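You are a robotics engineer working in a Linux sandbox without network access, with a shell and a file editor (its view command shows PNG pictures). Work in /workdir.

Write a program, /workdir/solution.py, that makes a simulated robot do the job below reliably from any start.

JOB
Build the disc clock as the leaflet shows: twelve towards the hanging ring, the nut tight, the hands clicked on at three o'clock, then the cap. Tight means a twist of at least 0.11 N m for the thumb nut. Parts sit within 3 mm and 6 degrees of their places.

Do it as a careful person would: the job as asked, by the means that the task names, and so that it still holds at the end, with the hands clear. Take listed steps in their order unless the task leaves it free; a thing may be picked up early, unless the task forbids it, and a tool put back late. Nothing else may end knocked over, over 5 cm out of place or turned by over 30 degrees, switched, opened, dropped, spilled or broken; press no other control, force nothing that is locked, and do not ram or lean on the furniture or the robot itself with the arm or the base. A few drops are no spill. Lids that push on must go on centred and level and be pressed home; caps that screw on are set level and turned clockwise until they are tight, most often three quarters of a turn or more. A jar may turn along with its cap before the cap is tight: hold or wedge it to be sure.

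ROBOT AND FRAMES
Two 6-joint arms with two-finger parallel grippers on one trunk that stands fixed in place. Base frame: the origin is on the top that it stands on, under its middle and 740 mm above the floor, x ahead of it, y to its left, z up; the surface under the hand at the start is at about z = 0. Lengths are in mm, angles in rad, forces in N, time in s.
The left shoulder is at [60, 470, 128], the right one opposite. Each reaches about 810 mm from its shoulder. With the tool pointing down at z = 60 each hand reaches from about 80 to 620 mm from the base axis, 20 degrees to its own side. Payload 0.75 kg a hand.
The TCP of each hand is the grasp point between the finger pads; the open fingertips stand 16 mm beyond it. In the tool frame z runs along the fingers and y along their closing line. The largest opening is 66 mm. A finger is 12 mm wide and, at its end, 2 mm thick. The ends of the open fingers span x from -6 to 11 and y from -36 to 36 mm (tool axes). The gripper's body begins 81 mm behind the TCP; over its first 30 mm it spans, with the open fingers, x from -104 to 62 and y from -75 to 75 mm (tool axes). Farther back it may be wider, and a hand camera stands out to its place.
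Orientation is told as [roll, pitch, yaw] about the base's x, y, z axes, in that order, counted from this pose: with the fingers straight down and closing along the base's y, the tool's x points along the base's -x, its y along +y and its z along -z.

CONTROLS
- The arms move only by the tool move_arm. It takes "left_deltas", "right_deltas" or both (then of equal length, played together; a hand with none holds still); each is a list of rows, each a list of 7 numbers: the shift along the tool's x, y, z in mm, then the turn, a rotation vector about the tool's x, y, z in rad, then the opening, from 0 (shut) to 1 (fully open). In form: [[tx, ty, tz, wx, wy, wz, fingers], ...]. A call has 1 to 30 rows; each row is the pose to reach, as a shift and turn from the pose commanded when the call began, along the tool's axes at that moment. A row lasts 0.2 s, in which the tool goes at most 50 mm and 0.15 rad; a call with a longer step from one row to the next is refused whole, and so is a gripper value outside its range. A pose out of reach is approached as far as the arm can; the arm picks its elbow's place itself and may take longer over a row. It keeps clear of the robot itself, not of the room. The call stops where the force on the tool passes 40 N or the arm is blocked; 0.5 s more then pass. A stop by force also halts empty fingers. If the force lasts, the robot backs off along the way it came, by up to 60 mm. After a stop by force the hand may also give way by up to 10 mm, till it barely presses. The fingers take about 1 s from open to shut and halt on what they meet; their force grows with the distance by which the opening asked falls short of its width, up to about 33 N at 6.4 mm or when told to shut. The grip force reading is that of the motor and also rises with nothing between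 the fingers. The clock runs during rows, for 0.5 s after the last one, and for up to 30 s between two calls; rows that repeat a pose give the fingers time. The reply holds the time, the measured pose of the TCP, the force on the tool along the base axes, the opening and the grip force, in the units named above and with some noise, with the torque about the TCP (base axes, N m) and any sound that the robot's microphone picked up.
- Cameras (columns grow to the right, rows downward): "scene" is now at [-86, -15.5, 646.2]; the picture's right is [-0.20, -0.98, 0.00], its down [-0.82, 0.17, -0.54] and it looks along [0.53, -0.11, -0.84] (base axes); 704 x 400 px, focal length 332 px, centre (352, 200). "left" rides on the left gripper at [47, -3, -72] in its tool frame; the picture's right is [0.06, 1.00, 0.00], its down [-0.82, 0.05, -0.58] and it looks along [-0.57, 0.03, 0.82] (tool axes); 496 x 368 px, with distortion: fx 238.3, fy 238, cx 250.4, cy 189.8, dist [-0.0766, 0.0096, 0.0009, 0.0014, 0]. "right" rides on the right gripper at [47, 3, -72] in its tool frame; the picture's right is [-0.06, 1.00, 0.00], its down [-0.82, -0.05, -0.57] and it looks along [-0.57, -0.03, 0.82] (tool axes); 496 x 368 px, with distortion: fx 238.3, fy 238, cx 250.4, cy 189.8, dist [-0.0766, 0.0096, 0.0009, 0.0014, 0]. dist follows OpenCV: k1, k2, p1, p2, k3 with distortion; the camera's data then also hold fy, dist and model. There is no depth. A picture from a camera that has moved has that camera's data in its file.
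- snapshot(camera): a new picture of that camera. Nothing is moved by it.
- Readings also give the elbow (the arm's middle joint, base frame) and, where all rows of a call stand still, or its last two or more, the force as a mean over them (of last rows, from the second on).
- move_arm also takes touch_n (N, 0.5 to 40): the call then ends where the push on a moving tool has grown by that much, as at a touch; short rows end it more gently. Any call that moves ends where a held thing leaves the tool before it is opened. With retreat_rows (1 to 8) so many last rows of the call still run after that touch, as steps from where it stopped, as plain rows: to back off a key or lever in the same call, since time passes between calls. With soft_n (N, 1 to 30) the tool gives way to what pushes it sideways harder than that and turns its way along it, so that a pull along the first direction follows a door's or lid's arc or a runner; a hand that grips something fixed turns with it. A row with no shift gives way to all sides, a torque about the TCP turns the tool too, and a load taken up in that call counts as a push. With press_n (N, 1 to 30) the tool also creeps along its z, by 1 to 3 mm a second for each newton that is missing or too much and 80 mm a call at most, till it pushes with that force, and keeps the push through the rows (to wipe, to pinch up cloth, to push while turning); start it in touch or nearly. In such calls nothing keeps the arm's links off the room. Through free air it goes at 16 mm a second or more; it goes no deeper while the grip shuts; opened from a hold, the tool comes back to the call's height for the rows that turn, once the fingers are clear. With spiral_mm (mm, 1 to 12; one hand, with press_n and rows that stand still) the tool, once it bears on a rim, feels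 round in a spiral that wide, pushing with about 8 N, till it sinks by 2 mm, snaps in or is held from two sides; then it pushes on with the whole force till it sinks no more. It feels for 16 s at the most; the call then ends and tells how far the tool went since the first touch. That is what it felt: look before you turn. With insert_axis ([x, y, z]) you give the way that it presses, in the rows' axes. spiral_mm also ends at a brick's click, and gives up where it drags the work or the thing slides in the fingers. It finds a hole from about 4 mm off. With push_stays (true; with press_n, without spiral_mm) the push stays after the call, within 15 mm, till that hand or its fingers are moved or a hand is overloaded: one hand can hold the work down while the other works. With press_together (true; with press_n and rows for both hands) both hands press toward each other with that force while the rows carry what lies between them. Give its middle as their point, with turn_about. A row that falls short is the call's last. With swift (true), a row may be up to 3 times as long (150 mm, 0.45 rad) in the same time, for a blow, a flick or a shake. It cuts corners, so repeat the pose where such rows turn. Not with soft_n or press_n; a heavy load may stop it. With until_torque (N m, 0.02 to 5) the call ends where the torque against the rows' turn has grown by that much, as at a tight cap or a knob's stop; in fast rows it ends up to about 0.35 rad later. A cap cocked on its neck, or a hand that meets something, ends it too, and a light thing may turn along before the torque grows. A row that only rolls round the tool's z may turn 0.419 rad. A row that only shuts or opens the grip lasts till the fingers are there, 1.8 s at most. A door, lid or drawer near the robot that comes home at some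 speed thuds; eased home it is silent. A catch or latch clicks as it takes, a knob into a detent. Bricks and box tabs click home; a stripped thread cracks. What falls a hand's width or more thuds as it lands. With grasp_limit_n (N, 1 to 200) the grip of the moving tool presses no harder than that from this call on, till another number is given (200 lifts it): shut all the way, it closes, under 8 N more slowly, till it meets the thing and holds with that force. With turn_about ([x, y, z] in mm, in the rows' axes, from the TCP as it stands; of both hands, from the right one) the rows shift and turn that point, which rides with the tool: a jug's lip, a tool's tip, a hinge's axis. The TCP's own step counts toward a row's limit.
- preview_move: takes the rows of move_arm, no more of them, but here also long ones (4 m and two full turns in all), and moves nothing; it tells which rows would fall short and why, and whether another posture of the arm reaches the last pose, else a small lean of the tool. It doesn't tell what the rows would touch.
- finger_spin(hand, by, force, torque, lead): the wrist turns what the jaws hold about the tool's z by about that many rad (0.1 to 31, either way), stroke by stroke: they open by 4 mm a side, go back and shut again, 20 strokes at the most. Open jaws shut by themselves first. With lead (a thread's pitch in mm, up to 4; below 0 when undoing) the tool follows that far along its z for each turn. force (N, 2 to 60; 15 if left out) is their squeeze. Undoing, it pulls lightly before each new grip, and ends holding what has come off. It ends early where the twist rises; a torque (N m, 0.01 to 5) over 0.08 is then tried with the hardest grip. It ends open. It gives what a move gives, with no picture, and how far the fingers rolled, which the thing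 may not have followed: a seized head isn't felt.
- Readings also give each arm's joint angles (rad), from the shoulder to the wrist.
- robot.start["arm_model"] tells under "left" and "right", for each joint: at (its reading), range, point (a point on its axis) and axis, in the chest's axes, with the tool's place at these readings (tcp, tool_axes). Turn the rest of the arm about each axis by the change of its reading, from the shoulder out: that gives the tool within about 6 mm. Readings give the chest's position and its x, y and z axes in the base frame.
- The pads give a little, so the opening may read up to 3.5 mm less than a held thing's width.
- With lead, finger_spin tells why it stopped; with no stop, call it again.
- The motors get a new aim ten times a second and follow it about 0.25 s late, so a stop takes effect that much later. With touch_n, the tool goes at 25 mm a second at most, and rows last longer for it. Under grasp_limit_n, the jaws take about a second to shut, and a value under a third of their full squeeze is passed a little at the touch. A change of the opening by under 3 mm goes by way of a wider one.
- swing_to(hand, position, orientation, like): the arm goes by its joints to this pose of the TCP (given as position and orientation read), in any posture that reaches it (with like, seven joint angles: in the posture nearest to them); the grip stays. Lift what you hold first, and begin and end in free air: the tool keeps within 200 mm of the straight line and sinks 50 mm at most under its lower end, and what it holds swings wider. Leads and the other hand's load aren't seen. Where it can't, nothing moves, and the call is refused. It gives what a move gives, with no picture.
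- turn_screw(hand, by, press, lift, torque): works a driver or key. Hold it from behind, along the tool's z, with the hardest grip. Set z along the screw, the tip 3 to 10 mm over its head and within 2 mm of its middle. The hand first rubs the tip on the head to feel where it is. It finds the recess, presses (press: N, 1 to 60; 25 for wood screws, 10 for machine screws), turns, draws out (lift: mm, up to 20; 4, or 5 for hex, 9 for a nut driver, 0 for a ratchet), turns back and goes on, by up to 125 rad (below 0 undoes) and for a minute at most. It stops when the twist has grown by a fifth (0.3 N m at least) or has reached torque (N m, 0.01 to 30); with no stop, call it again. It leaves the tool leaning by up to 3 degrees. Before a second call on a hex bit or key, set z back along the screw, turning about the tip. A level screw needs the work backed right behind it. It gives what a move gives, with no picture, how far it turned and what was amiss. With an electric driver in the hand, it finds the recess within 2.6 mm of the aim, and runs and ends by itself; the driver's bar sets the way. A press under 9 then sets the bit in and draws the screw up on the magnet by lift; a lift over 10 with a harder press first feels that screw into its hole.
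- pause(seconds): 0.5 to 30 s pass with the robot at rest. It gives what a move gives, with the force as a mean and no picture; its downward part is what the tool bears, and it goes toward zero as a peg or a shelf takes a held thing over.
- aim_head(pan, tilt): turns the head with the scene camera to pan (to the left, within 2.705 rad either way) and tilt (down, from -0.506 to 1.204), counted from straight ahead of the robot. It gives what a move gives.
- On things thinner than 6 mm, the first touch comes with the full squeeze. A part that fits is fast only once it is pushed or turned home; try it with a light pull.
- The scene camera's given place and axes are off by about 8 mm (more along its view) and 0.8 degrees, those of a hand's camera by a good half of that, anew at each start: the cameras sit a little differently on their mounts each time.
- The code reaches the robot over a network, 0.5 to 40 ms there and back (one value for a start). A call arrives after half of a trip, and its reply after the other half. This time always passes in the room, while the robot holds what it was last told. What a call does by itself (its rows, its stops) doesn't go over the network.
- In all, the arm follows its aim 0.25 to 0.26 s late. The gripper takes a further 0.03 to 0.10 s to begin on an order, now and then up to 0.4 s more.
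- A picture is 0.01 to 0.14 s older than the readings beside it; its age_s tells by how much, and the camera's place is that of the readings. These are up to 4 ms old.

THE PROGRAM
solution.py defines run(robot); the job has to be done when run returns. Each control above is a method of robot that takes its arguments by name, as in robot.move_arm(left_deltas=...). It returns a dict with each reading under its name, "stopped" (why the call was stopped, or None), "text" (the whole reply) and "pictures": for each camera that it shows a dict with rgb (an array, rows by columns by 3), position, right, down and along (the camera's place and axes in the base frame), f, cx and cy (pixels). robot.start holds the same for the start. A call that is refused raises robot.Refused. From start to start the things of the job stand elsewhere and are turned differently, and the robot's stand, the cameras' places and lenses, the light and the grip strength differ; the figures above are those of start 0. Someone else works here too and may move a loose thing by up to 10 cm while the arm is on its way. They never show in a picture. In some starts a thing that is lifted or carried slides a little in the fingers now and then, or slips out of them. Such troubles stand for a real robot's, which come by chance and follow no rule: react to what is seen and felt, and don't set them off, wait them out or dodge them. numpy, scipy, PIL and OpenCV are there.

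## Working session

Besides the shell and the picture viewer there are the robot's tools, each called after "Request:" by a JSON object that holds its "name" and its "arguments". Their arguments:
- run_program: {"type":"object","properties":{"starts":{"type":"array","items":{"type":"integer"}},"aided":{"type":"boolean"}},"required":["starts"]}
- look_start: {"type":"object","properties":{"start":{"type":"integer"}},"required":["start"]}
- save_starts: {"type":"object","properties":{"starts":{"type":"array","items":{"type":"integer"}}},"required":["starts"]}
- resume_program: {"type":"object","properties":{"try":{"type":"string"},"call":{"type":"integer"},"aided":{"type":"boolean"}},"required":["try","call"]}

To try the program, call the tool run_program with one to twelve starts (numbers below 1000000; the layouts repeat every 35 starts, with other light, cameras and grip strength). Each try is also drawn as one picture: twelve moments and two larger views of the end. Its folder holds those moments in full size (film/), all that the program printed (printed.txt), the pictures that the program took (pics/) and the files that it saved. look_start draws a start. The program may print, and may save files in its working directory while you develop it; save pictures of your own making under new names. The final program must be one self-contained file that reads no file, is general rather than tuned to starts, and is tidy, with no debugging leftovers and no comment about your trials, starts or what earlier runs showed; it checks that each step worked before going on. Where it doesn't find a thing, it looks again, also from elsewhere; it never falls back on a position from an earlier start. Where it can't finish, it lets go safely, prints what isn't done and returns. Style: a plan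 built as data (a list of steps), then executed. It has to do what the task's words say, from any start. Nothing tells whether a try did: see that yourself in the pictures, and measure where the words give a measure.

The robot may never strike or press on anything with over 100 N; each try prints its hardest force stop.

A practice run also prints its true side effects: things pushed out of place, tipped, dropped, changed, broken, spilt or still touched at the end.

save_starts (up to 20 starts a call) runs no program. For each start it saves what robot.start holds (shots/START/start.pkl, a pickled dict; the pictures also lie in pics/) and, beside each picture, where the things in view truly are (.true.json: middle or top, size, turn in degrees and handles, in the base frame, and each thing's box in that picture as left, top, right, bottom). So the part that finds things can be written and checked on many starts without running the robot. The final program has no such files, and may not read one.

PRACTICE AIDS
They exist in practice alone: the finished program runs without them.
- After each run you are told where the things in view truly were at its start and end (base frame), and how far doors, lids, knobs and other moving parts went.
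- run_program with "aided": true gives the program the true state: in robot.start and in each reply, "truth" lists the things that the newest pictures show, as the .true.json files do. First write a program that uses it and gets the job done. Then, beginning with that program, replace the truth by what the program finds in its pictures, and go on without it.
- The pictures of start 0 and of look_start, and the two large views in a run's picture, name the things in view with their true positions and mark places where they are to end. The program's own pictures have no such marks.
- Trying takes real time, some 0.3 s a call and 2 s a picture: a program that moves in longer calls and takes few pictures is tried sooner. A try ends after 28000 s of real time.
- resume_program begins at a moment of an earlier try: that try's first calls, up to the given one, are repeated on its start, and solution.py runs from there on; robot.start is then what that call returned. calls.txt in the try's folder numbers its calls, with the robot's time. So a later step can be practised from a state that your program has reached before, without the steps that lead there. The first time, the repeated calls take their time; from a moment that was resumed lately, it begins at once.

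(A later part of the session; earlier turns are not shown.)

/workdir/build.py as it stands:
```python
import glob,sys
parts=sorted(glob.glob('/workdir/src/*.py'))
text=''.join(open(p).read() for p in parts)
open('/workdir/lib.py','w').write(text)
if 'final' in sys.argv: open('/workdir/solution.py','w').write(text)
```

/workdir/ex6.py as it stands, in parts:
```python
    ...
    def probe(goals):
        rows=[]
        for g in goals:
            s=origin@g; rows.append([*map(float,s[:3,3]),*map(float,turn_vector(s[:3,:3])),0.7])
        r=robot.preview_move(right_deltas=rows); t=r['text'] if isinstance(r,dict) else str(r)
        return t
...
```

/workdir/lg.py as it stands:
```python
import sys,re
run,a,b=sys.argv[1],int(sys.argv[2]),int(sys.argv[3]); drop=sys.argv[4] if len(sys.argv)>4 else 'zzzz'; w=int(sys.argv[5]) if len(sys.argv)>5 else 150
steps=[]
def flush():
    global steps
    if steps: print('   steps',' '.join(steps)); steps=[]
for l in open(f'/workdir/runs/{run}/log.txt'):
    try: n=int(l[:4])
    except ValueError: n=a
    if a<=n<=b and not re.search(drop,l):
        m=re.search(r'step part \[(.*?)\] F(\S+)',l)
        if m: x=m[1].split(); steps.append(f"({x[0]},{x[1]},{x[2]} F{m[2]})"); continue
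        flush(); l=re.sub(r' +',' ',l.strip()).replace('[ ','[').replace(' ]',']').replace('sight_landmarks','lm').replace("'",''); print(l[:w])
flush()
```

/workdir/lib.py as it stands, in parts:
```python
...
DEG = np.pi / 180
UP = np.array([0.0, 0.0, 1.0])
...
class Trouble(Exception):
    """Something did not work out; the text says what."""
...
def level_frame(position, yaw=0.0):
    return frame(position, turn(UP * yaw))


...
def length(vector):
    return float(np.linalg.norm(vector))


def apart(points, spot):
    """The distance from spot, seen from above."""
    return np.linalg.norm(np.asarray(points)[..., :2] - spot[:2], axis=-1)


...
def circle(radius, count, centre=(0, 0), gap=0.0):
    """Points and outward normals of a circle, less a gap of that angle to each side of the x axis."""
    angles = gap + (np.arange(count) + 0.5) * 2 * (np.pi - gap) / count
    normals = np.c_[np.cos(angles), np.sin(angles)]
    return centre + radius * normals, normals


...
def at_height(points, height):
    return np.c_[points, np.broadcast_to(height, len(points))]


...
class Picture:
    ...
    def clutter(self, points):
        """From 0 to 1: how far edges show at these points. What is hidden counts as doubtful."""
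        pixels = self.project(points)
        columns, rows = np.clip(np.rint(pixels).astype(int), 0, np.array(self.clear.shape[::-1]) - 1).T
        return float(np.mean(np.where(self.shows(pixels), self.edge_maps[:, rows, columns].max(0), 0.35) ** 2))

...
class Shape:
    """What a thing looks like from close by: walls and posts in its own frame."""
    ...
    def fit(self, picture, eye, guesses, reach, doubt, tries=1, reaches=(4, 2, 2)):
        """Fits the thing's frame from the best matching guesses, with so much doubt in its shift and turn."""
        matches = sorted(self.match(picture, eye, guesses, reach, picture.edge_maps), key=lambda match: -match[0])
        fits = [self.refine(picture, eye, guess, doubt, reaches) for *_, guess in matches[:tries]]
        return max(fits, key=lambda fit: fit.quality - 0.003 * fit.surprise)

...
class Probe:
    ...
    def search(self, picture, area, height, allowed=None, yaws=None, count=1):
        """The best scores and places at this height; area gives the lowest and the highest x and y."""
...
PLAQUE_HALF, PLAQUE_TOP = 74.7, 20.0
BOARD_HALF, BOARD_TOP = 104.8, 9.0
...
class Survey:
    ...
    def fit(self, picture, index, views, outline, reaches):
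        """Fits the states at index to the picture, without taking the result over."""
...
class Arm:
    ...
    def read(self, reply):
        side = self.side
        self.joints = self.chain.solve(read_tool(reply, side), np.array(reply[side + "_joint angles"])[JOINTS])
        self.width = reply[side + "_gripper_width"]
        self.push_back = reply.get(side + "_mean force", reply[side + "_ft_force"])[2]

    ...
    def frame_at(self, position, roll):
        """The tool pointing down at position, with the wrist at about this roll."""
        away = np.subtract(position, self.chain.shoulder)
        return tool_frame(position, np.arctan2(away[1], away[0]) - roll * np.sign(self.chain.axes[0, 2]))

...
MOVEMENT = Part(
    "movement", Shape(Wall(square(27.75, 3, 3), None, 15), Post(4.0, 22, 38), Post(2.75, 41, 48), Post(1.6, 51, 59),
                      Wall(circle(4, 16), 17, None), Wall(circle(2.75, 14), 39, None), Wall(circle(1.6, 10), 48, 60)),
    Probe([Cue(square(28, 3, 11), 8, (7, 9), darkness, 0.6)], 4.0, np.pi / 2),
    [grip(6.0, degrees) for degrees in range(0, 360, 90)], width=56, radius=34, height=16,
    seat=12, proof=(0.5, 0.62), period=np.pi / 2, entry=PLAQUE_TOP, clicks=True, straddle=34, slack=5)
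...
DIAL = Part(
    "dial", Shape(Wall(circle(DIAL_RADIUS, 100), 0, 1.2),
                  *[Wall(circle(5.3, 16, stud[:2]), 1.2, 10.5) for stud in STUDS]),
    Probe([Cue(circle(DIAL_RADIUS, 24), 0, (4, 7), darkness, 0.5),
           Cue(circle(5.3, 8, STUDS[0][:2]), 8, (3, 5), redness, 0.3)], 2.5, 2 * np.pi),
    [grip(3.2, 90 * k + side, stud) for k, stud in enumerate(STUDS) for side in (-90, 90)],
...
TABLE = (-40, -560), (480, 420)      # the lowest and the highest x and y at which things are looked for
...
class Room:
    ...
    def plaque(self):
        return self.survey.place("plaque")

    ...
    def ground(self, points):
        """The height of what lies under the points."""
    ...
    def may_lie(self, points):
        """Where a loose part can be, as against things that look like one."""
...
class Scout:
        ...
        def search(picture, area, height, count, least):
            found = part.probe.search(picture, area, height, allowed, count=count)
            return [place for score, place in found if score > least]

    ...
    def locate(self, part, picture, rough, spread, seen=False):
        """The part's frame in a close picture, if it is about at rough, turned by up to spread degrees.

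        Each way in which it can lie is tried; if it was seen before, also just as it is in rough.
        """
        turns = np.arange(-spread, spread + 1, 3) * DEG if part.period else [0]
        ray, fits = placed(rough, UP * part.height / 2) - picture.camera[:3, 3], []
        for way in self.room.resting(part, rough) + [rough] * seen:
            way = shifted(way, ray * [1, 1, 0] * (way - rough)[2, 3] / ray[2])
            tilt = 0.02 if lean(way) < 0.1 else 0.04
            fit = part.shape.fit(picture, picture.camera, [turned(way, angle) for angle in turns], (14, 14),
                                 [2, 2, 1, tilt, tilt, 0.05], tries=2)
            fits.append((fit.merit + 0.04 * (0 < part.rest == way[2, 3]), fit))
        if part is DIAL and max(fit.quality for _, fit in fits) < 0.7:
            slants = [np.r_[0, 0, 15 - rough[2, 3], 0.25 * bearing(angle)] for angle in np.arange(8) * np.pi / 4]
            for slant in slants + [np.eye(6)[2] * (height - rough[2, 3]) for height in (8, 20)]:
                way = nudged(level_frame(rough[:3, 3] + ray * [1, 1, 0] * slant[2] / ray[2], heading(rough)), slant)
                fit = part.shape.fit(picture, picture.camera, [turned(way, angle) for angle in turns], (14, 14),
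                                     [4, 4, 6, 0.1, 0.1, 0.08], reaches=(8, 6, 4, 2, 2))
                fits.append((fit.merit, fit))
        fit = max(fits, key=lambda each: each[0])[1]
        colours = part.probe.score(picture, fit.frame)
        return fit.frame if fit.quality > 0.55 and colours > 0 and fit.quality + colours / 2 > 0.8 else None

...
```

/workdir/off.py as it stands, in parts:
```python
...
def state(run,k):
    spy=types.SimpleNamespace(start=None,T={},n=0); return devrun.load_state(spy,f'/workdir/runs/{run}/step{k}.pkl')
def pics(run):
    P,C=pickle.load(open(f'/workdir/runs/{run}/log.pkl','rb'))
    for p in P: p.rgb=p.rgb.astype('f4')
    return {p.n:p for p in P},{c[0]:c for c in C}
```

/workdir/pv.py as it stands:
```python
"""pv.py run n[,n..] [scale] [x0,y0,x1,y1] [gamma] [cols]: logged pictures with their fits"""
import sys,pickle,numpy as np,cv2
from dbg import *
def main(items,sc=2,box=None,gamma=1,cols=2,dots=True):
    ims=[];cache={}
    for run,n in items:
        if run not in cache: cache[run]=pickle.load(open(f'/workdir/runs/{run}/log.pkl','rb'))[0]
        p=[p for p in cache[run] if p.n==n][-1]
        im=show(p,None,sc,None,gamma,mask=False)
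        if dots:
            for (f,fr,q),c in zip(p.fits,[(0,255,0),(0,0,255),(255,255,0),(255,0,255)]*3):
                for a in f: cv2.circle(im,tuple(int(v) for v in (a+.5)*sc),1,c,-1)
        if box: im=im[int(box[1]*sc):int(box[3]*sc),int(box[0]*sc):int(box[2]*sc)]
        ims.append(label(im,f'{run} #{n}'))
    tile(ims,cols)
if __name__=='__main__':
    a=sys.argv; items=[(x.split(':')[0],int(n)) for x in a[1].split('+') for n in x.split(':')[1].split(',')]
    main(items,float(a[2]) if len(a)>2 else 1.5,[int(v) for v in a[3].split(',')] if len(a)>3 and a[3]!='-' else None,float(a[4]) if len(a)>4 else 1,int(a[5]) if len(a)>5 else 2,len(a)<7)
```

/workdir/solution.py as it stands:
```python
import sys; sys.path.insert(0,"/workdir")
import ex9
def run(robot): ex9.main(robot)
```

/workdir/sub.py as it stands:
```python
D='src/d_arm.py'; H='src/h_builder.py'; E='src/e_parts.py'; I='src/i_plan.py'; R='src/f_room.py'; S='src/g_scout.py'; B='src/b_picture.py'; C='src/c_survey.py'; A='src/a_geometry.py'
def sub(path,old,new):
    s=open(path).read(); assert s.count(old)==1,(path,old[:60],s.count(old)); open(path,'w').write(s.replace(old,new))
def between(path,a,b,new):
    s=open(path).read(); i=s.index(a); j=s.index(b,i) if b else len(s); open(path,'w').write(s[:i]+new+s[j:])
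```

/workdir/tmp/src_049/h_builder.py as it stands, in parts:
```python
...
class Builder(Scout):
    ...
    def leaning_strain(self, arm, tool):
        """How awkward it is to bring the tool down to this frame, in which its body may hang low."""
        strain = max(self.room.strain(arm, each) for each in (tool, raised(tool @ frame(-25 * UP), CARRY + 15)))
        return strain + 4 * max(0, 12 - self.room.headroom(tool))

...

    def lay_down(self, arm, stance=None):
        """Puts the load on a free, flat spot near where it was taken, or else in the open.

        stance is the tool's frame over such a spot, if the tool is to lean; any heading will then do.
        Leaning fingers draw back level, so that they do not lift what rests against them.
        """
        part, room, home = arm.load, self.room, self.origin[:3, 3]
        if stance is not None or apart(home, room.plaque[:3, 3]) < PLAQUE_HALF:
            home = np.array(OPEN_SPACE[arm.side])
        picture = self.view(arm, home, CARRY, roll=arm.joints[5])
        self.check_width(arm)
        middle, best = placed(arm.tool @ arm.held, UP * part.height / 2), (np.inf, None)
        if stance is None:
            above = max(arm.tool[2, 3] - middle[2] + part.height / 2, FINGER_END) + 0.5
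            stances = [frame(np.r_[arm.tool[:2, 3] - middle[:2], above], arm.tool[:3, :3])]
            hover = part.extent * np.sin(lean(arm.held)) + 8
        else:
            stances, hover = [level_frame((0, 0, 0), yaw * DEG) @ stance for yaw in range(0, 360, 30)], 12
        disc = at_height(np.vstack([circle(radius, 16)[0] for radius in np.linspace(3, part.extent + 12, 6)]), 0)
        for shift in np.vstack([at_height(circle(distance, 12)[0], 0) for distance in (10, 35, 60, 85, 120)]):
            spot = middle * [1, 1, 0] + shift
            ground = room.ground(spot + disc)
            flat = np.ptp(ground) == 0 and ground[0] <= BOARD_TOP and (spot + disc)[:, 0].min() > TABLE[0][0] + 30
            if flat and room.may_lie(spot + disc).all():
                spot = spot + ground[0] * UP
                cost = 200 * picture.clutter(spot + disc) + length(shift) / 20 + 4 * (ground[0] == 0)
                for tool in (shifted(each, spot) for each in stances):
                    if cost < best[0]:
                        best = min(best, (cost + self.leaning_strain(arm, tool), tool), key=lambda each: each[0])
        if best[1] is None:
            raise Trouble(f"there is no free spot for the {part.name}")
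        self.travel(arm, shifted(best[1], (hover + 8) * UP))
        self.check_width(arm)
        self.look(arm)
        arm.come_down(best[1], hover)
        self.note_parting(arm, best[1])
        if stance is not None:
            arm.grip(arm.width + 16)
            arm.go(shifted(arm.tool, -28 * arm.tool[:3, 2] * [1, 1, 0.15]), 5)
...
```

```bash
cd /workdir && python3 pv.py 050_start186:25,37,39,41,50,54 1.0 - 1 3 nodots; python3 lg.py 050_start176 705 793 'step |push|search|fit #' 170 | head -100
```

```text
705 lm #705 right {plaque: 78} pl [190.8 24.8 0.] y-89.9 t0.0 <[187. 25. 0.] y-90 t0>
705 inspect dial [0.3 0.2 -0.5] y-7.9 t0.4 <[187. 25. 37.] y-94 t0> <[187. 25. 0.] y-90 t0>
705 ===== 14 click the hour hand on at three
706 travel right [140. -180. 100.] J5 -0.06 err [0.9 -1.2 -1.1] clr [129. 178. 99. 1041.] w65.7
707 lm #707 right {board: 77, plaque: 52} pl [191.2 24.4 0.] y-90.2 t0.0 <[187. 25. 0.] y-90 t0>
707 locate hour hand [140.1 -180. 16.7] y-90.9 t0.1 <[138. -179.5 17.] y-90 t0> probe 1.00
707 pick_up > hour hand
708 travel right [140.1 -177. 55.2] J5 -0.31 err [2.4 -1.5 -2.] clr [107. 173. 99. 1013.] w29.5
709 lm #709 right {board: 30, plaque: 32} pl [191.2 24.4 0.] y-90.2 t0.0 <[187. 25. 0.] y-90 t0>
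709 locate hour hand [140. -180.2 16.9] y-90.7 t0.5 <[138. -179.5 17.] y-90 t0> probe 0.98
713 land [-0.4 0.5 0.2] tip [139.6 -176.7 31.6] F-0.1 T-0.03 w29.5
717 come_down err [-0.4 -0.2 -0.2] tip [139.5 -177.5 19.2] F-1.0 T0.01 w29.5
718 grip 0 tip [139.7 -177.4 19.3] F-0.3 T0.01 w14.0
719 go err [-0.2 1.1 3.] part [-51.4 -203.1 34.1] F-2.0 T0.01 w14.0
720 check_hold > was [2.7 -0. 18.3] y-0.1 t0.7 truth-in-tool [2.6 2.1 18.3] <[137.7 -178.5 34.] y-89 t1>
720 check_hold [3.1 -0.1 18.2] y-0.9 t1.1 w14.0
720 put_on > hour hand
721 !! stopped in row 13 (right hand): the held thing left the tool; the commanded pose is now the measured one
721 TROUBLE the right arm was stopped (stopped in row 13 (right hand): the held thing left the tool; the commanded pose is now the measured one)
722 travel right [148.4 -140.5 125.] J5 -0.05 err [0.1 -2.6 2.5] clr [105. 216. 99. 1018.] w65.9
723 lm #723 right {board: 75, plaque: 60} pl [191.2 24.3 0.] y-90.2 t0.0 <[187. 25. 0.] y-90 t0>
723 fallen_ways #723 [169.9 -60.6 4.3] y18 t13 0/0:0.37 0/3:0.35 0/2:0.33 0/1:0.27
723 fallen_ways #723 [146.9 -114. 15.3] y-0 t101 9/1:0.33 9/3:0.31 17/0:0.26 9/0:0.26
723 fallen_ways #723 [207.5 -63.8 7.7] y90 t89 0/3:0.35 0/1:0.34 0/0:0.29 0/2:0.26
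723 fallen_ways #723 [145.8 -131.1 17.3] y-5 t86 9/3:0.30 9/0:0.27 9/1:0.24 9/2:0.24
723 fallen_ways #723 [170.6 -62.2 7.6] y-3 t90 0/3:0.36 0/0:0.36 0/2:0.33 0/1:0.30
723 fallen_ways #723 [144.9 -60.2 3.9] y3 t162 0/2:0.26 0/0:0.25 0/1:0.24 0/3:0.24
723 fallen_ways #723 [207.4 -63.9 7.8] y90 t89 0/3:0.35 0/1:0.34 0/0:0.31 0/2:0.28
723 fallen_ways #723 [147.2 -112.4 16.5] y-22 t90 9/3:0.33 9/1:0.31 17/0:0.25 9/0:0.25
724 travel right [210.9 -88.4 125.] J5 -1.07 err [-1.1 -0.4 -0.7] clr [97. 236. 99. 953.] w65.9
725 lm #725 right {board: 62, plaque: 40} pl [191.2 24.2 0.] y-90.3 t0.0 <[187. 25. 0.] y-90 t0>
725 fallen_ways #725 [212.5 -59.9 4.1] y169 t17 0/0:0.33 0/1:0.32 0/2:0.31 0/3:0.29
725 fallen_ways #725 [170.5 -57.5 8.6] y-179 t75 0/1:0.38 0/3:0.38 0/2:0.29 0/0:0.28
725 fallen_ways #725 [192.7 -58.8 24.1] y-166 t162 20/2:0.43 20/1:0.39 20/3:0.35 20/0:0.32
725 fallen_ways #725 [188.6 -47.1 27.5] y-8 t89 20/1:0.38 20/3:0.36 20/0:0.31 20/2:0.30
725 fallen_ways #725 [199.8 -22.2 45.3] y-21 t89 38/3:0.52 38/1:0.47 38/2:0.40 38/0:0.39
725 fallen_ways #725 [188.9 -47.8 27.5] y-6 t91 20/1:0.41 20/3:0.37 20/0:0.32 20/2:0.27
725 fallen_ways #725 [146.4 -117.6 16.5] y-171 t83 9/1:0.43 9/2:0.34 9/3:0.34 9/0:0.34
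725 fallen_ways #725 [212.8 -59.3 7.7] y179 t89 0/1:0.33 0/3:0.33 0/0:0.33 0/2:0.30
726 travel right [87.8 -76. 125.] J5 1.48 err [-0. -1.1 1.7] clr [30. 218. 99. 966.] w65.9
727 lm #727 right {board: 42, plaque: 23} pl [191.2 24.2 0.] y-90.3 t0.0 <[187. 25. 0.] y-90 t0>
727 fallen_ways #727 [151. -112.7 16.1] y-166 t92 9/3:0.32 9/2:0.28 9/1:0.27 17/0:0.26
727 fallen_ways #727 [143.2 -134.8 15.5] y1 t104 9/3:0.40 9/1:0.34 17/0:0.29 9/2:0.28
727 fallen_ways #727 [175.9 -68.4 4.7] y-11 t178 0/2:0.39 0/0:0.38 0/1:0.35 0/3:0.33
727 fallen_ways #727 [146.2 -135.1 14.7] y-5 t104 9/3:0.43 9/1:0.32 9/2:0.29 9/0:0.28
727 fallen_ways #727 [102.4 -83.5 15.8] y-1 t96 9/3:0.56 9/1:0.53 9/0:0.33 17/0:0.32
727 fallen_ways #727 [63. 2.7 7.6] y84 t89 0/3:0.26 0/0:0.25 0/2:0.22 0/1:0.21
727 fallen_ways #727 [98.4 -127.4 14.9] y88 t107 9/3:0.47 9/1:0.46 17/0:0.24 9/0:0.23
727 fallen_ways #727 [150.5 -113.3 16.] y-168 t90 9/3:0.35 9/1:0.32 9/0:0.29 9/2:0.29
729 travel right [117.4 -178.7 125.] J5 -1.60 err [1. 0.4 0.4] clr [101. 122. 99. 1056.] w65.9
730 lm #730 right {board: 72, plaque: 28} pl [191.1 24.2 0.] y-90.4 t0.0 <[187. 25. 0.] y-90 t0>
730 fallen_ways #730 [144.1 -199.4 16.6] y-1 t91 9/1:1.08 9/3:0.79 17/0:0.39 9/0:0.38
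730 fallen_ways #730 [142.8 -130.9 16.7] y4 t92 9/1:0.33 9/3:0.30 17/0:0.27 9/2:0.24
730 fallen_ways #730 [136.7 -117.3 16.9] y14 t87 9/1:0.30 9/3:0.29 9/2:0.27 9/0:0.24
730 fallen_ways #730 [167.3 -131.9 21.6] y-173 t13 17/0:0.31 9/0:0.29 9/2:0.28 9/1:0.27
730 fallen_ways #730 [103.7 -119.9 18.] y-88 t73 9/1:0.35 9/3:0.25 9/0:0.23 17/0:0.22
731 travel right [144. -207.4 85.] J5 -0.35 err [-0.4 0. -2.6] clr [126. 144. 99. 1053.] w65.9
732 lm #732 right {board: 77, plaque: 47} pl [191.1 24.1 0.] y-90.4 t0.0 <[187. 25. 0.] y-90 t0>
732 fallen_ways #732 [144.2 -198.8 16.4] y-6 t90 9/1:0.91 9/3:0.58 9/0:0.41 9/2:0.40
733 travel right [136.2 -198. 85.] J5 1.35 err [-0.4 -0.9 -0.6] clr [146. 105. 99. 1050.] w65.9
734 lm #734 right {board: 81} pl [191.1 24.1 0.] y-90.4 t0.0 <[187. 25. 0.] y-90 t0>
734 fallen_ways #734 [144.7 -199.2 16.4] y-1 t92 9/1:1.01 9/3:0.72 9/2:0.38 9/0:0.37
734 study_fallen [144.7 -199.2 16.4] y-1 t92 <[142.5 -199.5 5.] y-2 t90>
734 move_fallen >
735 travel right [147.7 -199.3 54.4] J5 1.23 err [-0.6 0.4 -0.2] clr [150. 107. 99. 1030.] w16.7
736 lm #736 right {board: 55} pl [191.1 24.1 0.] y-90.4 t0.0 <[187. 25. 0.] y-90 t0>
738 land [-1.1 -0.8 -1.6] tip [146.7 -200.1 28.8] F0.1 T-0.03 w16.7
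740 come_down err [0.6 1.2 4.8] tip [148.4 -198. 23.3] F-0.9 T0.05 w16.7
741 grip 0 tip [148.2 -196.2 25.9] F0.3 T0.02 w0.0
741 TROUBLE the fingers did not get hold of the hour hand
742 grip 11.0 tip [147.6 -195.5 25.9] F0.2 T-0.03 w11.1
743 go err [0.2 1.5 3.8] tip [147.8 -194. 47.6] F-1.7 T0.02 w11.1
744 travel right [140.4 -209.6 125.] J5 -0.05 err [-0.2 -1.8 3.3] clr [148. 148. 99. 1081.] w65.9
745 lm #745 right {board: 123, plaque: 52} pl [191. 24. 0.] y-90.4 t0.0 <[187. 25. 0.] y-90 t0>
745 fallen_ways #745 [146.7 -191.7 13.1] y-8 t15 9/0:0.99 17/0:0.94 9/2:0.94 9/3:0.65
745 fallen_ways #745 [170.9 -196.9 16.7] y-169 t86 9/1:0.42 9/3:0.41 9/2:0.38 9/0:0.35
745 fallen_ways #745 [137.8 -128.6 13.6] y-6 t177 9/2:0.39 9/0:0.35 17/0:0.33 9/1:0.29
745 fallen_ways #745 [173.7 -129.6 13.3] y-165 t163 9/2:0.32 9/0:0.30 9/1:0.30 17/0:0.29
746 travel right [145.6 -199.6 85.] J5 -0.22 err [0.5 1. -2.4] clr [133. 162. 99. 1046.] w65.9
747 lm #747 right {board: 73, plaque: 52} pl [191. 24. 0.] y-90.4 t0.0 <[187. 25. 0.] y-90 t0>
747 fallen_ways #747 [146.4 -192. 13.1] y-8 t15 9/0:0.93 9/2:0.92 17/0:0.87 9/3:0.62
748 travel right [138.5 -190.9 85.] J5 1.38 err [0.5 0.4 -1.2] clr [144. 114. 99. 1041.] w65.9
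749 lm #749 right {board: 114} pl [191. 24. 0.] y-90.4 t0.0 <[187. 25. 0.] y-90 t0>
749 fallen_ways #749 [147.6 -192.9 13.] y-8 t15 9/0:0.83 9/2:0.77 17/0:0.73 9/1:0.42
749 study_fallen [147.6 -192.9 13.] y-8 t15 <[144.6 -191.5 0.] y-6 t37>
750 travel right [146.7 -192.4 100.] J5 -0.05 err [0.6 -0.8 -0.7] clr [144. 168. 99. 1050.] w65.9
751 lm #751 right {board: 83, plaque: 52} pl [191. 24. 0.] y-90.4 t0.0 <[187. 25. 0.] y-90 t0>
751 locate hour hand [145.5 -192.3 11.] y-8.1 t14.5 <[144.6 -191.5 0.] y-6 t37> probe 1.00
751 pick_up > hour hand
753 travel right [151.8 -194.8 49.] J5 -2.14 err [-1.1 1. 0.9] clr [145. 114. 99. 1014.] w30.0
754 lm #754 right {board: 38} pl [191.1 24.1 0.] y-90.4 t0.0 <[187. 25. 0.] y-90 t0>
754 locate hour hand [143.9 -192.6 10.9] y-8.1 t16.4 <[144.6 -191.5 0.] y-6 t37> probe 0.95
756 land [-0.6 -0.7 -0.1] tip [144.3 -194.3 25.5] F0.5 T0.08 w30.0
758 come_down err [2.8 -1. 9.7] tip [144.6 -193.2 23.8] F3.0 T0.04 w30.2
759 grip 0 tip [146. -190.4 25.8] F0.7 T-0.01 w0.0
759 TROUBLE the fingers did not get hold of the hour hand
760 grip 11.0 tip [146.6 -189.7 25.5] F0.1 T0.09 w11.1
761 go err [0.4 1.1 2.] tip [147. -188.5 45.6] F-2.1 T0.02 w11.1
762 travel right [141.1 -206.6 125.] J5 -0.05 err [0.9 -0.6 2.2] clr [147. 153. 99. 1076.] w65.9
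763 lm #763 right {board: 119, plaque: 53} pl [191.1 24.2 0.] y-90.4 t0.0 <[187. 25. 0.] y-90 t0>
```

View /workdir/tmp/a.png

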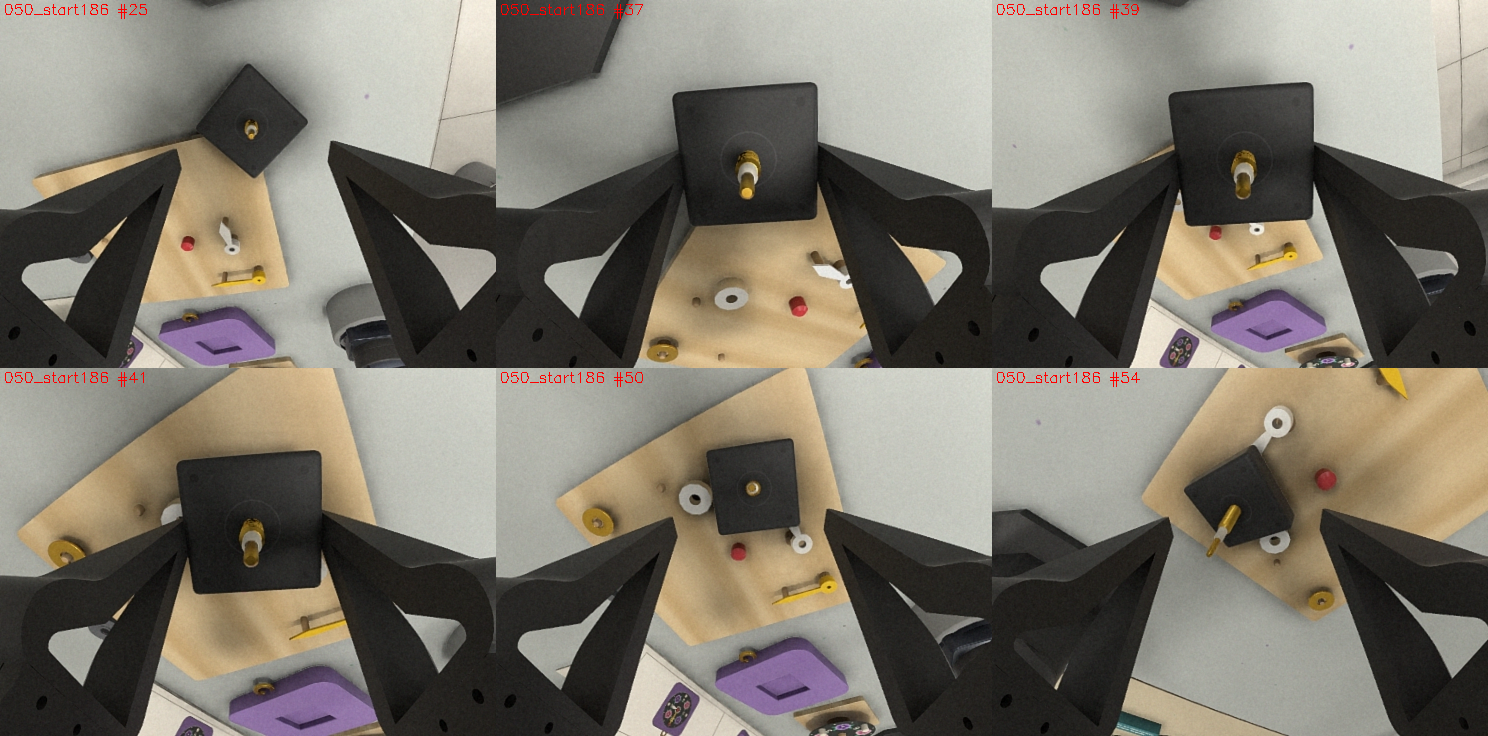

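```bash
cd /workdir && grep -n "def clutter" -A16 src/b_picture.py; python3 lg.py 050_start183 380 800 'step |push|search|fit #|lm #|travel|land|come_down|go err|grip ' 150 | grep -v "^.*roll -[0-9]\.[0-9][0-9] tip.*XX" | awk 'NR<=110'
```

```text
133:    def clutter(self, points):
134-        """From 0 to 1: how far edges show at these points. What is hidden counts as doubtful."""
135-        pixels = self.project(points)
136-        columns, rows = np.clip(np.rint(pixels).astype(int), 0, np.array(self.clear.shape[::-1]) - 1).T
137-        return float(np.mean(np.where(self.shows(pixels), self.edge_maps[:, rows, columns].max(0), 0.35) ** 2))
138-
139-    def trace(self, pixels, normals, quality, contrast, reach):
140-        """Follows each outward normal to where quality drops most or, with none, the colour changes most.
141-
142-        Returns the edge's pixels, to a fraction, and which of them are good.
143-        """
144-        steps = np.arange(-reach - 3, reach + 3.01, 0.5)
145-        line = pixels[:, None] + normals[:, None] * steps[:, None]
146-        across = np.c_[-normals[:, 1], normals[:, 0]][:, None] * 0.8
147-        profile = (self.colours(line - across) + self.colours(line) + self.colours(line + across)) / 3
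148-        value = quality(profile) if quality else np.log(profile + 20)
149-        drop = value[:, 2:-10] - value[:, 10:-2]
382 !! stopped in row 8 (right hand): the torque grew by the amount asked; the commanded pose is now the measured one
382 roll 0.60 tip [-0.6 0.4 42.2] F0.4 T-0.03 w22.6 J5 -0.092 lag 0.00
382 twist_nut 0.17 True before: nut -93 dial -12 tip [-0.6 0.4 42.2] F0.4 T-0.03 w22.6
384 ===== 13 see that the dial has stayed straight
386 inspect dial [-0.3 -0.1 -0.2] y-15.5 t0.2 <[149. 6. 37.] y-23 t0> <[149.2 5.7 0.] y-11 t0>
396 roll -1.00 tip [-0.8 -3.6 41.3] F5.5 T-0.15 w22.9 J5 0.023 lag -0.37
398 roll -1.00 tip [4.3 -5.6 39.8] F7.6 T-0.10 w21.4 J5 -0.973 lag -0.23
405 inspect dial [-0.2 -0.2 -0.4] y-13.7 t0.3 <[150. 4. 37.] y-16 t0> <[150. 3.9 0.] y-6 t0>
405 turn_dial >
416 inspect dial [0.2 -0.2 -0.4] y-11.6 t0.3 <[156. 4. 37.] y-11 t0> <[156. 4.3 0.] y-2 t0>
416 turn_dial >
427 inspect dial [0.3 0. -0.2] y-10.4 t0.3 <[161. 4. 37.] y-7 t0> <[161. 4.8 0.] y1 t0>
427 turn_dial >
439 inspect dial [0.2 -0.1 -0.3] y-9.3 t0.3 <[165. 5. 37.] y-3 t0> <[165. 5.5 0.] y3 t0>
439 turn_dial >
450 inspect dial [0.2 -0.2 -0.2] y-7.9 t0.2 <[169. 6. 37.] y1 t0> <[169. 6.1 0.] y6 t0>
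450 turn_dial >
461 inspect dial [0.4 -0.3 -0.2] y-6.7 t0.2 <[173. 6. 37.] y4 t0> <[172.1 6.9 0.] y7 t0>
461 turn_dial >
472 inspect dial [0.4 -0.3 -0.2] y-5.9 t0.2 <[175. 7. 37.] y6 t0> <[175.1 6.6 0.] y9 t0>
472 turn_dial >
483 inspect dial [0.4 -0.3 -0.3] y-5.2 t0.2 <[178. 7. 37.] y8 t0> <[177.1 7.4 0.] y10 t0>
483 turn_dial >
492 TROUBLE the dial does not come to lie flat and straight
496 inspect dial [0.5 -0.1 -0.5] y-4.8 t0.4 <[180. 8. 37.] y10 t0> <[179.2 8.3 0.] y11 t0>
507 !! stopped in row 3 (right hand): the torque grew by the amount asked; the commanded pose is now the measured one
507 roll 4.67 tip [0.8 -0.1 44.2] F0.2 T-0.12 w22.7 J5 -1.898 lag 0.00
518 roll 0.60 tip [-0.2 0.3 44.] F4.7 T0.04 w22.7 J5 0.303 lag 0.70
518 twist_nut 0.2 False before: nut -80 dial -2 tip [-0.2 0.3 44.] F4.7 T0.04 w22.7
531 roll 0.60 tip [-1.7 2.5 44.3] F2.2 T0.14 w22.7 J5 0.312 lag 0.68
531 twist_nut 0.2 False before: nut -89 dial -3 tip [-1.7 2.5 44.3] F2.2 T0.14 w22.7
543 roll 0.60 tip [2. 2.2 44.] F5.0 T0.10 w22.6 J5 0.313 lag 0.59
543 twist_nut 0.18 False before: nut -93 dial -5 tip [2. 2.2 44.] F5.0 T0.10 w22.6
556 !! stopped in row 5 (right hand): the torque grew by the amount asked; the commanded pose is now the measured one
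556 roll 0.60 tip [-0.8 2.1 43.9] F0.4 T0.01 w22.6 J5 -0.158 lag 0.00
556 twist_nut 0.17 True before: nut -94 dial -5 tip [-0.8 2.1 43.9] F0.4 T0.01 w22.6
569 !! stopped in row 7 (right hand): the torque grew by the amount asked; the commanded pose is now the measured one
569 roll 0.60 tip [-0.3 3.9 44.1] F-0.1 T-0.05 w22.6 J5 -0.130 lag 0.00
569 twist_nut 0.17 True before: nut -95 dial -6 tip [-0.3 3.9 44.1] F-0.1 T-0.05 w22.6
573 inspect dial [0.2 -0.2 -0.2] y-9.1 t0.2 <[172. 2. 37.] y-16 t0> <[172.1 2.6 0.] y-10 t0>
585 roll -1.00 tip [-0.3 -0.3 41.1] F5.8 T-0.12 w23.0 J5 0.034 lag -0.83
587 roll -1.00 tip [3.5 -3.9 40.] F8.9 T-0.20 w21.5 J5 -0.955 lag -0.60
594 inspect dial [0.2 -0.4 -0.4] y-8.2 t0.1 <[172. 3. 37.] y-9 t0> <[172. 3.6 0.] y-4 t0>
594 turn_dial >
608 inspect dial [0.4 -0.2 -0.3] y-7.8 t0.3 <[176. 4. 37.] y-6 t0> <[176. 4.3 0.] y-2 t0>
608 turn_dial >
619 inspect dial [0.5 -0.3 -0.2] y-7.5 t0.3 <[179. 4. 37.] y-4 t0> <[179. 4. 0.] y0 t0>
619 turn_dial >
631 inspect dial [0.5 -0.2 -0.2] y-7.4 t0.3 <[182. 4. 37.] y-2 t0> <[182. 3.7 0.] y2 t0>
631 turn_dial >
642 inspect dial [0.5 -0.2 -0.3] y-7.2 t0.3 <[185. 4. 37.] y0 t0> <[185. 4.4 0.] y4 t0>
642 turn_dial >
653 inspect dial [0.5 -0.2 -0.2] y-7.0 t0.3 <[188. 4. 37.] y2 t0> <[188. 5.1 0.] y6 t0>
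653 turn_dial >
665 inspect dial [0.4 -0.5 -0.2] y-6.9 t0.2 <[192. 5. 37.] y4 t0> <[191.1 4.7 0.] y8 t0>
665 turn_dial >
676 inspect dial [0.4 -0.6 -0.2] y-6.6 t0.2 <[195. 6. 37.] y6 t0> <[194.1 5.4 0.] y10 t0>
676 turn_dial >
686 TROUBLE the dial does not come to lie flat and straight
690 inspect dial [0.5 -0.3 -0.5] y-6.6 t0.4 <[197. 7. 37.] y8 t0> <[197.2 7.3 0.] y11 t0>
701 !! stopped in row 2 (right hand): the torque grew by the amount asked; the commanded pose is now the measured one
701 roll 4.67 tip [-1.4 -0.8 44.2] F0.6 T-0.15 w22.8 J5 -2.257 lag 0.00
714 roll 0.60 tip [0.1 0.2 41.9] F2.1 T0.09 w22.9 J5 0.301 lag 0.88
714 twist_nut 0.2 False before: nut -90 dial -4 tip [0.1 0.2 41.9] F2.1 T0.09 w22.9
726 roll 0.60 tip [1.2 1.3 42.9] F3.8 T0.10 w23.0 J5 0.315 lag 0.66
726 twist_nut 0.2 False before: nut -91 dial -4 tip [1.2 1.3 42.9] F3.8 T0.10 w23.0
739 roll 0.60 tip [1.2 1.6 43.3] F5.2 T0.17 w22.8 J5 0.319 lag 0.49
739 twist_nut 0.18 False before: nut -93 dial -5 tip [1.2 1.6 43.3] F5.2 T0.17 w22.8
752 !! stopped in row 14 (right hand): the held thing left the tool; the commanded pose is now the measured one
752 roll 0.60 tip [-1.4 3.6 42.] F0.0 T-0.06 w0.0 J5 0.099 lag 0.00
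752 twist_nut 0.17 False before: nut -95 dial -6 tip [-1.4 3.6 42.] F0.0 T-0.06 w0.0
763 TROUBLE the fingers did not get hold of the nut
767 inspect dial [0.1 -0.4 -0.3] y-9.3 t0.3 <[184. -15. 37.] y-7 t0> <[184. -14.8 0.] y-1 t0>
778 roll -1.00 tip [-1.3 -3.7 41.8] F4.6 T-0.12 w21.7 J5 0.024 lag -0.42
780 roll -1.00 tip [4.8 -5.4 41.6] F5.0 T-0.04 w19.0 J5 -0.968 lag -0.45
787 inspect dial [0.5 -0.9 0.] y-6.0 t0.2 <[184. -14. 37.] y-2 t0> <[184. -13.3 0.] y2 t0>
787 turn_dial >
797 inspect dial [0.6 -0.4 -0.3] y-6.1 t0.4 <[185. -13. 37.] y-1 t0> <[185. -13.3 0.] y2 t0>
797 turn_dial >
```

```bash
cd /workdir && python3 pv.py 050_start176:734,736,745,754,763+050_start189:374 1.0 - 1 3 nodots
```

```text
(no output)
```

View /workdir/tmp/a.png

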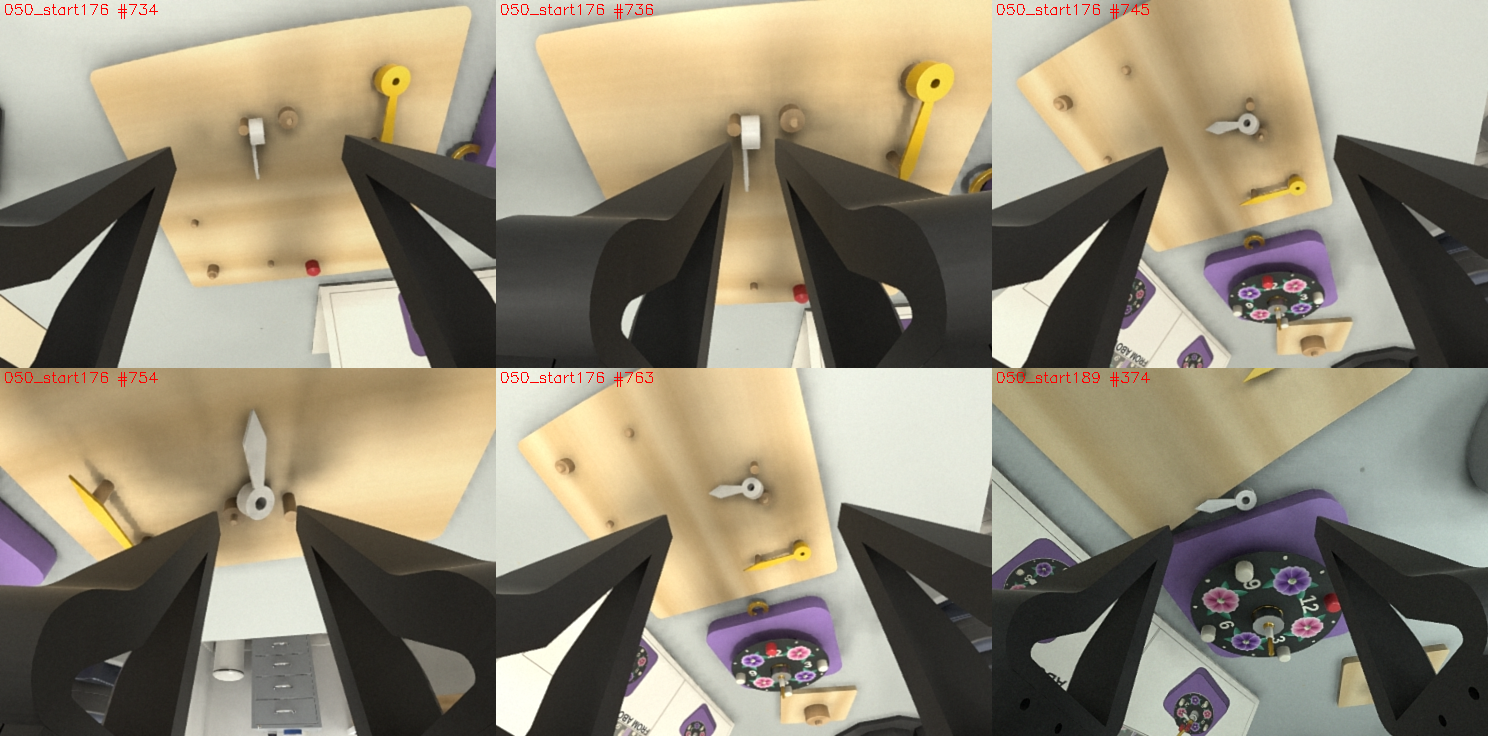

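```bash
cd /workdir && cat off.py && python3 - <<'E'
from sub import *
sub(S,'''        if part is DIAL and max(fit.quality for _, fit in fits) < 0.7:
''','''        if max(fit.quality for _, fit in fits) < {DIAL: 0.7, MOVEMENT: 0.55}.get(part, 0):
''')
sub(S,'''        Each way in which it can lie is tried; if it was seen before, also just as it is in rough.
''','''        Each way in which it can lie is tried; if it was seen before, also just as it is in rough.
        The large parts may also lean on something.
''')
between(H,'''        disc = at_height(np.vstack([circle(radius, 16)[0] for radius in np.linspace(3, part.extent + 12, 6)]), 0)
''','''        if best[1] is None:
            raise Trouble(f"there is no free spot''','''        for cost, spot in self.free_spots(part, picture, middle * [1, 1, 0]):
            for tool in (shifted(each, spot) for each in stances):
                if cost < best[0]:
                    best = min(best, (cost + self.leaning_strain(arm, tool), tool), key=lambda each: each[0])
''')
sub(H,'''    def lay_down(self, arm, stance=None):
''','''    def free_spots(self, part, picture, middle):
        """Flat spots round middle that have room for the part, each with a cost.

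        Small parts show best on the board. A large one would hardly fit between its pegs, except where it has lain.
        """
        room = self.room
        disc = at_height(np.vstack([circle(radius, 16)[0] for radius in np.linspace(3, part.extent + 12, 6)]), 0)
        for shift in np.vstack([at_height(circle(distance, 12)[0], 0) for distance in (10, 35, 60, 85, 120, 160)]):
            points = middle + shift + disc
            height = room.ground(points).max()
            flat = room.ground(points).min() == height <= BOARD_TOP and points[:, 0].min() > TABLE[0][0] + 30
            if flat and room.may_lie(points).all():
                pegs = part.radius > 30 and apart(middle + shift, self.origin[:3, 3]) > 20
                cost = 200 * picture.clutter(points + height * UP) + length(shift) / 20 + (40 * pegs if height else 4)
                yield cost, middle + shift + height * UP

    def lay_down(self, arm, stance=None):
''')
sub(H,'''        part, room, home = arm.load, self.room, self.origin[:3, 3]
        if stance is not None or apart(home, room.plaque[:3, 3]) < PLAQUE_HALF:
''','''        part, home = arm.load, self.origin[:3, 3]
        if stance is not None or apart(home, self.room.plaque[:3, 3]) < PLAQUE_HALF:
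''')
E
grep -n "def lay_down" -A42 src/h_builder.py; python3 build.py
```

```text
"""offline access to a saved state"""
import pickle,types,numpy as np,devrun,lib
from lib import *
devrun.log=lambda *a:None; Trouble.__init__=devrun._ti; devrun.G['spy']=types.SimpleNamespace(n=0,T={})
def state(run,k):
    spy=types.SimpleNamespace(start=None,T={},n=0); return devrun.load_state(spy,f'/workdir/runs/{run}/step{k}.pkl')
def pics(run):
    P,C=pickle.load(open(f'/workdir/runs/{run}/log.pkl','rb'))
    for p in P: p.rgb=p.rgb.astype('f4')
    return {p.n:p for p in P},{c[0]:c for c in C}
196:    def lay_down(self, arm, stance=None):
197-        """Puts the load on a free, flat spot near where it was taken, or else in the open.
198-
199-        stance is the tool's frame over such a spot, if the tool is to lean; any heading will then do.
200-        Leaning fingers draw back level, so that they do not lift what rests against them.
201-        """
202-        part, home = arm.load, self.origin[:3, 3]
203-        if stance is not None or apart(home, self.room.plaque[:3, 3]) < PLAQUE_HALF:
204-            home = np.array(OPEN_SPACE[arm.side])
205-        picture = self.view(arm, home, CARRY, roll=arm.joints[5])
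206-        self.check_width(arm)
207-        middle, best = placed(arm.tool @ arm.held, UP * part.height / 2), (np.inf, None)
208-        if stance is None:
209-            above = max(arm.tool[2, 3] - middle[2] + part.height / 2, FINGER_END) + 0.5
210-            stances = [frame(np.r_[arm.tool[:2, 3] - middle[:2], above], arm.tool[:3, :3])]
211-            hover = part.extent * np.sin(lean(arm.held)) + 8
212-        else:
213-            stances, hover = [level_frame((0, 0, 0), yaw * DEG) @ stance for yaw in range(0, 360, 30)], 12
214-        for cost, spot in self.free_spots(part, picture, middle * [1, 1, 0]):
215-            for tool in (shifted(each, spot) for each in stances):
216-                if cost < best[0]:
217-                    best = min(best, (cost + self.leaning_strain(arm, tool), tool), key=lambda each: each[0])
218-        if best[1] is None:
219-            raise Trouble(f"there is no free spot for the {part.name}")
220-        self.travel(arm, shifted(best[1], (hover + 8) * UP))
221-        self.check_width(arm)
222-        self.look(arm)
223-        arm.come_down(best[1], hover)
224-        self.note_parting(arm, best[1])
225-        if stance is not None:
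226-            arm.grip(arm.width + 16)
227-            arm.go(shifted(arm.tool, -28 * arm.tool[:3, 2] * [1, 1, 0.15]), 5)
228-        self.let_go(arm)
229-
230-    def fetch(self, arm, part):
231-        """Finds the part and takes it. A hand of the clock that may have fallen is first brought face up."""
232-        sight = None if part in self.last_spots else self.find(arm, part)
233-        if part.fallen and (sight is None or sight[0][2, 3] < part.rest - 3):
234-            sight = None
235-            self.bring_face_up(arm, part)
236-        self.pick_up(arm, part, *(sight or self.find(arm, part)))
237-
238-    def bring_face_up(self, arm, part):
```

```bash
cd /workdir && cat > tt8.py <<'E'
from off import *
import time
np.set_printoptions(precision=1,suppress=True)
run='050_start186'
b=state(run,5); P,C=pics(run)
b.origin=level_frame((94,-293.2,7.9),33.7*DEG)
arm=b.arms['right']
spots=sorted(b.free_spots(MOVEMENT,P[39],np.array([97,-293.,0])),key=lambda e:e[0])
print(MOVEMENT.extent)
for c,s in spots[:10]: print(round(c,1),s,round(b.leaning_strain(arm,arm.frame_at(s+22*UP,0.27)),1))
for n,sp in ((50,(152,-231)),(54,(158,-238)),(60,(158,-242)),(56,(230,50)),(64,(229,45)),(68,(230,42)),(70,(170,-238)),(72,(234,-54)),(76,(158,-214))):
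    p=P[n]; sp=np.array(sp,float)
    (score,near),=MOVEMENT.probe.search(p,(sp-3,sp+3),4.5)
    qs=[]; f=Shape.fit
    def spy(s,*a,**k):
        r=f(s,*a,**k); qs.append(r.quality); return r
    Shape.fit=spy
    t=time.time(); r=b.locate(MOVEMENT,p,near,12); Shape.fit=f
    print(n,round(score,2),devrun.fr(r),np.round(qs,2).tolist(),round(time.time()-t,1))
E
python3 tt8.py
```

```text
42.35533905932738
20.4 [ 210.1 -406.1    0. ] 0.3
80.9 [ 210.1 -179.9    9. ] 0.3
84.8 [ 157.1 -232.9    9. ] 0.3
86.9 [ 181.9 -208.1    9. ] 0.3
50 0.86 [ 151.3 -232.7   18.1] y73.0 t19.6 [0.24, 0.85, 0.62, 0.27, 0.37, 0.36, 0.26, 0.31, 0.55, 0.26, 0.49] 0.5
54 0.94 [ 152.2 -234.4   15.2] y73.6 t20.0 [0.4, 0.94, 0.33, 0.31, 0.42, 0.38, 0.47, 0.58, 0.92, 0.6, 0.6] 0.5
60 0.87 [ 151.  -233.6   16.3] y73.0 t20.0 [0.32, 0.97, 0.37, 0.29, 0.29, 0.41, 0.44, 0.4, 0.55, 0.41, 0.38] 0.5
56 0.37 None [0.24, 0.39, 0.31, 0.31, 0.32, 0.36, 0.37, 0.39, 0.38, 0.37, 0.35] 0.5
64 0.37 None [0.29, 0.23, 0.34, 0.34, 0.24, 0.36, 0.34, 0.35, 0.37, 0.43, 0.41] 0.5
68 0.49 None [0.27, 0.38, 0.27, 0.27, 0.31, 0.32, 0.4, 0.35, 0.36, 0.42, 0.41] 0.5
70 0.54 None [0.21, 0.34, 0.19, 0.31, 0.31, 0.22, 0.23, 0.36, 0.3, 0.36, 0.39] 0.5
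72 0.42 None [0.34, 0.38, 0.33, 0.32, 0.32, 0.33, 0.32, 0.38, 0.39, 0.28, 0.31, 0.36, 0.29, 0.34, 0.29] 0.7
76 0.69 None [0.32, 0.29, 0.22, 0.3, 0.25, 0.36, 0.24, 0.25, 0.49, 0.27, 0.37] 0.5
```

```bash
cd /workdir && python3 - <<'E'
from sub import *
sub(H,'circle(distance, 12)[0], 0) for distance in (10, 35, 60, 85, 120, 160)','circle(distance, 24)[0], 0) for distance in (10, 35, 60, 85, 120, 160)')
sub(H,'''        for cost, spot in self.free_spots(part, picture, middle * [1, 1, 0]):
''','''        for cost, spot in sorted(self.free_spots(part, picture, middle * [1, 1, 0]), key=lambda each: each[0]):
''')
E
python3 build.py && python3 tt8.py | head -8; python3 build.py final; awk 'length>120' solution.py; python3 - <<'E'
import ast,collections,re
src=open('solution.py').read(); t=ast.parse(src)
uses=collections.Counter()
for n in ast.walk(t):
    if isinstance(n,ast.Name) and isinstance(n.ctx,ast.Load): uses[n.id]+=1
    if isinstance(n,ast.Attribute) and isinstance(n.ctx,ast.Load): uses[n.attr]+=1
defs=set()
for n in ast.walk(t):
    if isinstance(n,(ast.FunctionDef,ast.ClassDef)): defs.add(n.name)
    if isinstance(n,ast.Name) and isinstance(n.ctx,ast.Store): defs.add(n.id)
    if isinstance(n,ast.Attribute) and isinstance(n.ctx,ast.Store): defs.add(n.attr)
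    if isinstance(n,ast.alias): defs.add((n.asname or n.name).split('.')[0])
print('never read:',[d for d in defs if not uses[d]])
for f in ast.walk(t):
    if isinstance(f,ast.FunctionDef):
        st={n.id for n in ast.walk(f) if isinstance(n,ast.Name) and isinstance(n.ctx,ast.Store)}|{a.arg for a in f.args.args}
        ld={n.id for n in ast.walk(f) if isinstance(n,ast.Name) and isinstance(n.ctx,ast.Load)}
        u=st-ld-{'_','self'}
        if u: print(f.name,u)
import builtins
allnames=defs|{a.arg for f in ast.walk(t) if isinstance(f,(ast.FunctionDef,ast.Lambda)) for a in f.args.args+([f.args.vararg] if f.args.vararg else [])+([f.args.kwarg] if f.args.kwarg else [])}|{h.name for h in ast.walk(t) if isinstance(h,ast.ExceptHandler)}
print('undefined:',{n.id for n in ast.walk(t) if isinstance(n,ast.Name) and n.id not in allnames and not hasattr(builtins,n.id)})
print([l for l in src.split('\n') if re.search(r'open\(|print\(|truth|pickle|start \d|run \d',l)])
E
head -30 solution.py; wc solution.py; cp solution.py tmp/final_051.py
```

```text
42.35533905932738
15.8 [ 244.8 -354.2    0. ] 0.3
16.0 [ 192.2 -366.1    0. ] 0.3
18.6 [ 223.9 -390.4    0. ] 0.3
78.0 [ 244.8 -231.8    9. ] 0.3
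80.6 [ 223.9 -195.6    9. ] 0.3
87.7 [ 192.2 -219.9    9. ] 0.3
88.8 [ 158.2 -145.2    9. ] 0.3
never read: ['_', 'run']
undefined: set()
['            print(f"Gave up: {trouble}.")', '            print("Not done: " + "; ".join(name for name, *_ in PLAN[number:-1]) + ".")', '    print("; ".join(["The clock is built"] + builder.doubts) + ".")']
"""Builds the disc clock with a two-armed robot.

The head camera tells roughly where things lie. The hand cameras fit outlines to
their pictures, which locates each part and at the same time calibrates the arms
against the plaque and the parts board. PLAN, at the end, lists the steps.
Lengths are in mm and angles in rad. A frame is a 4 x 4 matrix.
"""
from dataclasses import dataclass
from functools import cached_property

import cv2
import numpy as np
from scipy.spatial.transform import Rotation

DEG = np.pi / 180
UP = np.array([0.0, 0.0, 1.0])
FINGERS_DOWN = np.diag([-1.0, 1.0, -1.0])


class Trouble(Exception):
    """Something did not work out; the text says what."""


# ---------------------------------------------------------------- geometry

def turn(vector):
    return cv2.Rodrigues(np.asarray(vector, float))[0]


def turn_vector(matrix):
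  2174  13168 109292 solution.py
```

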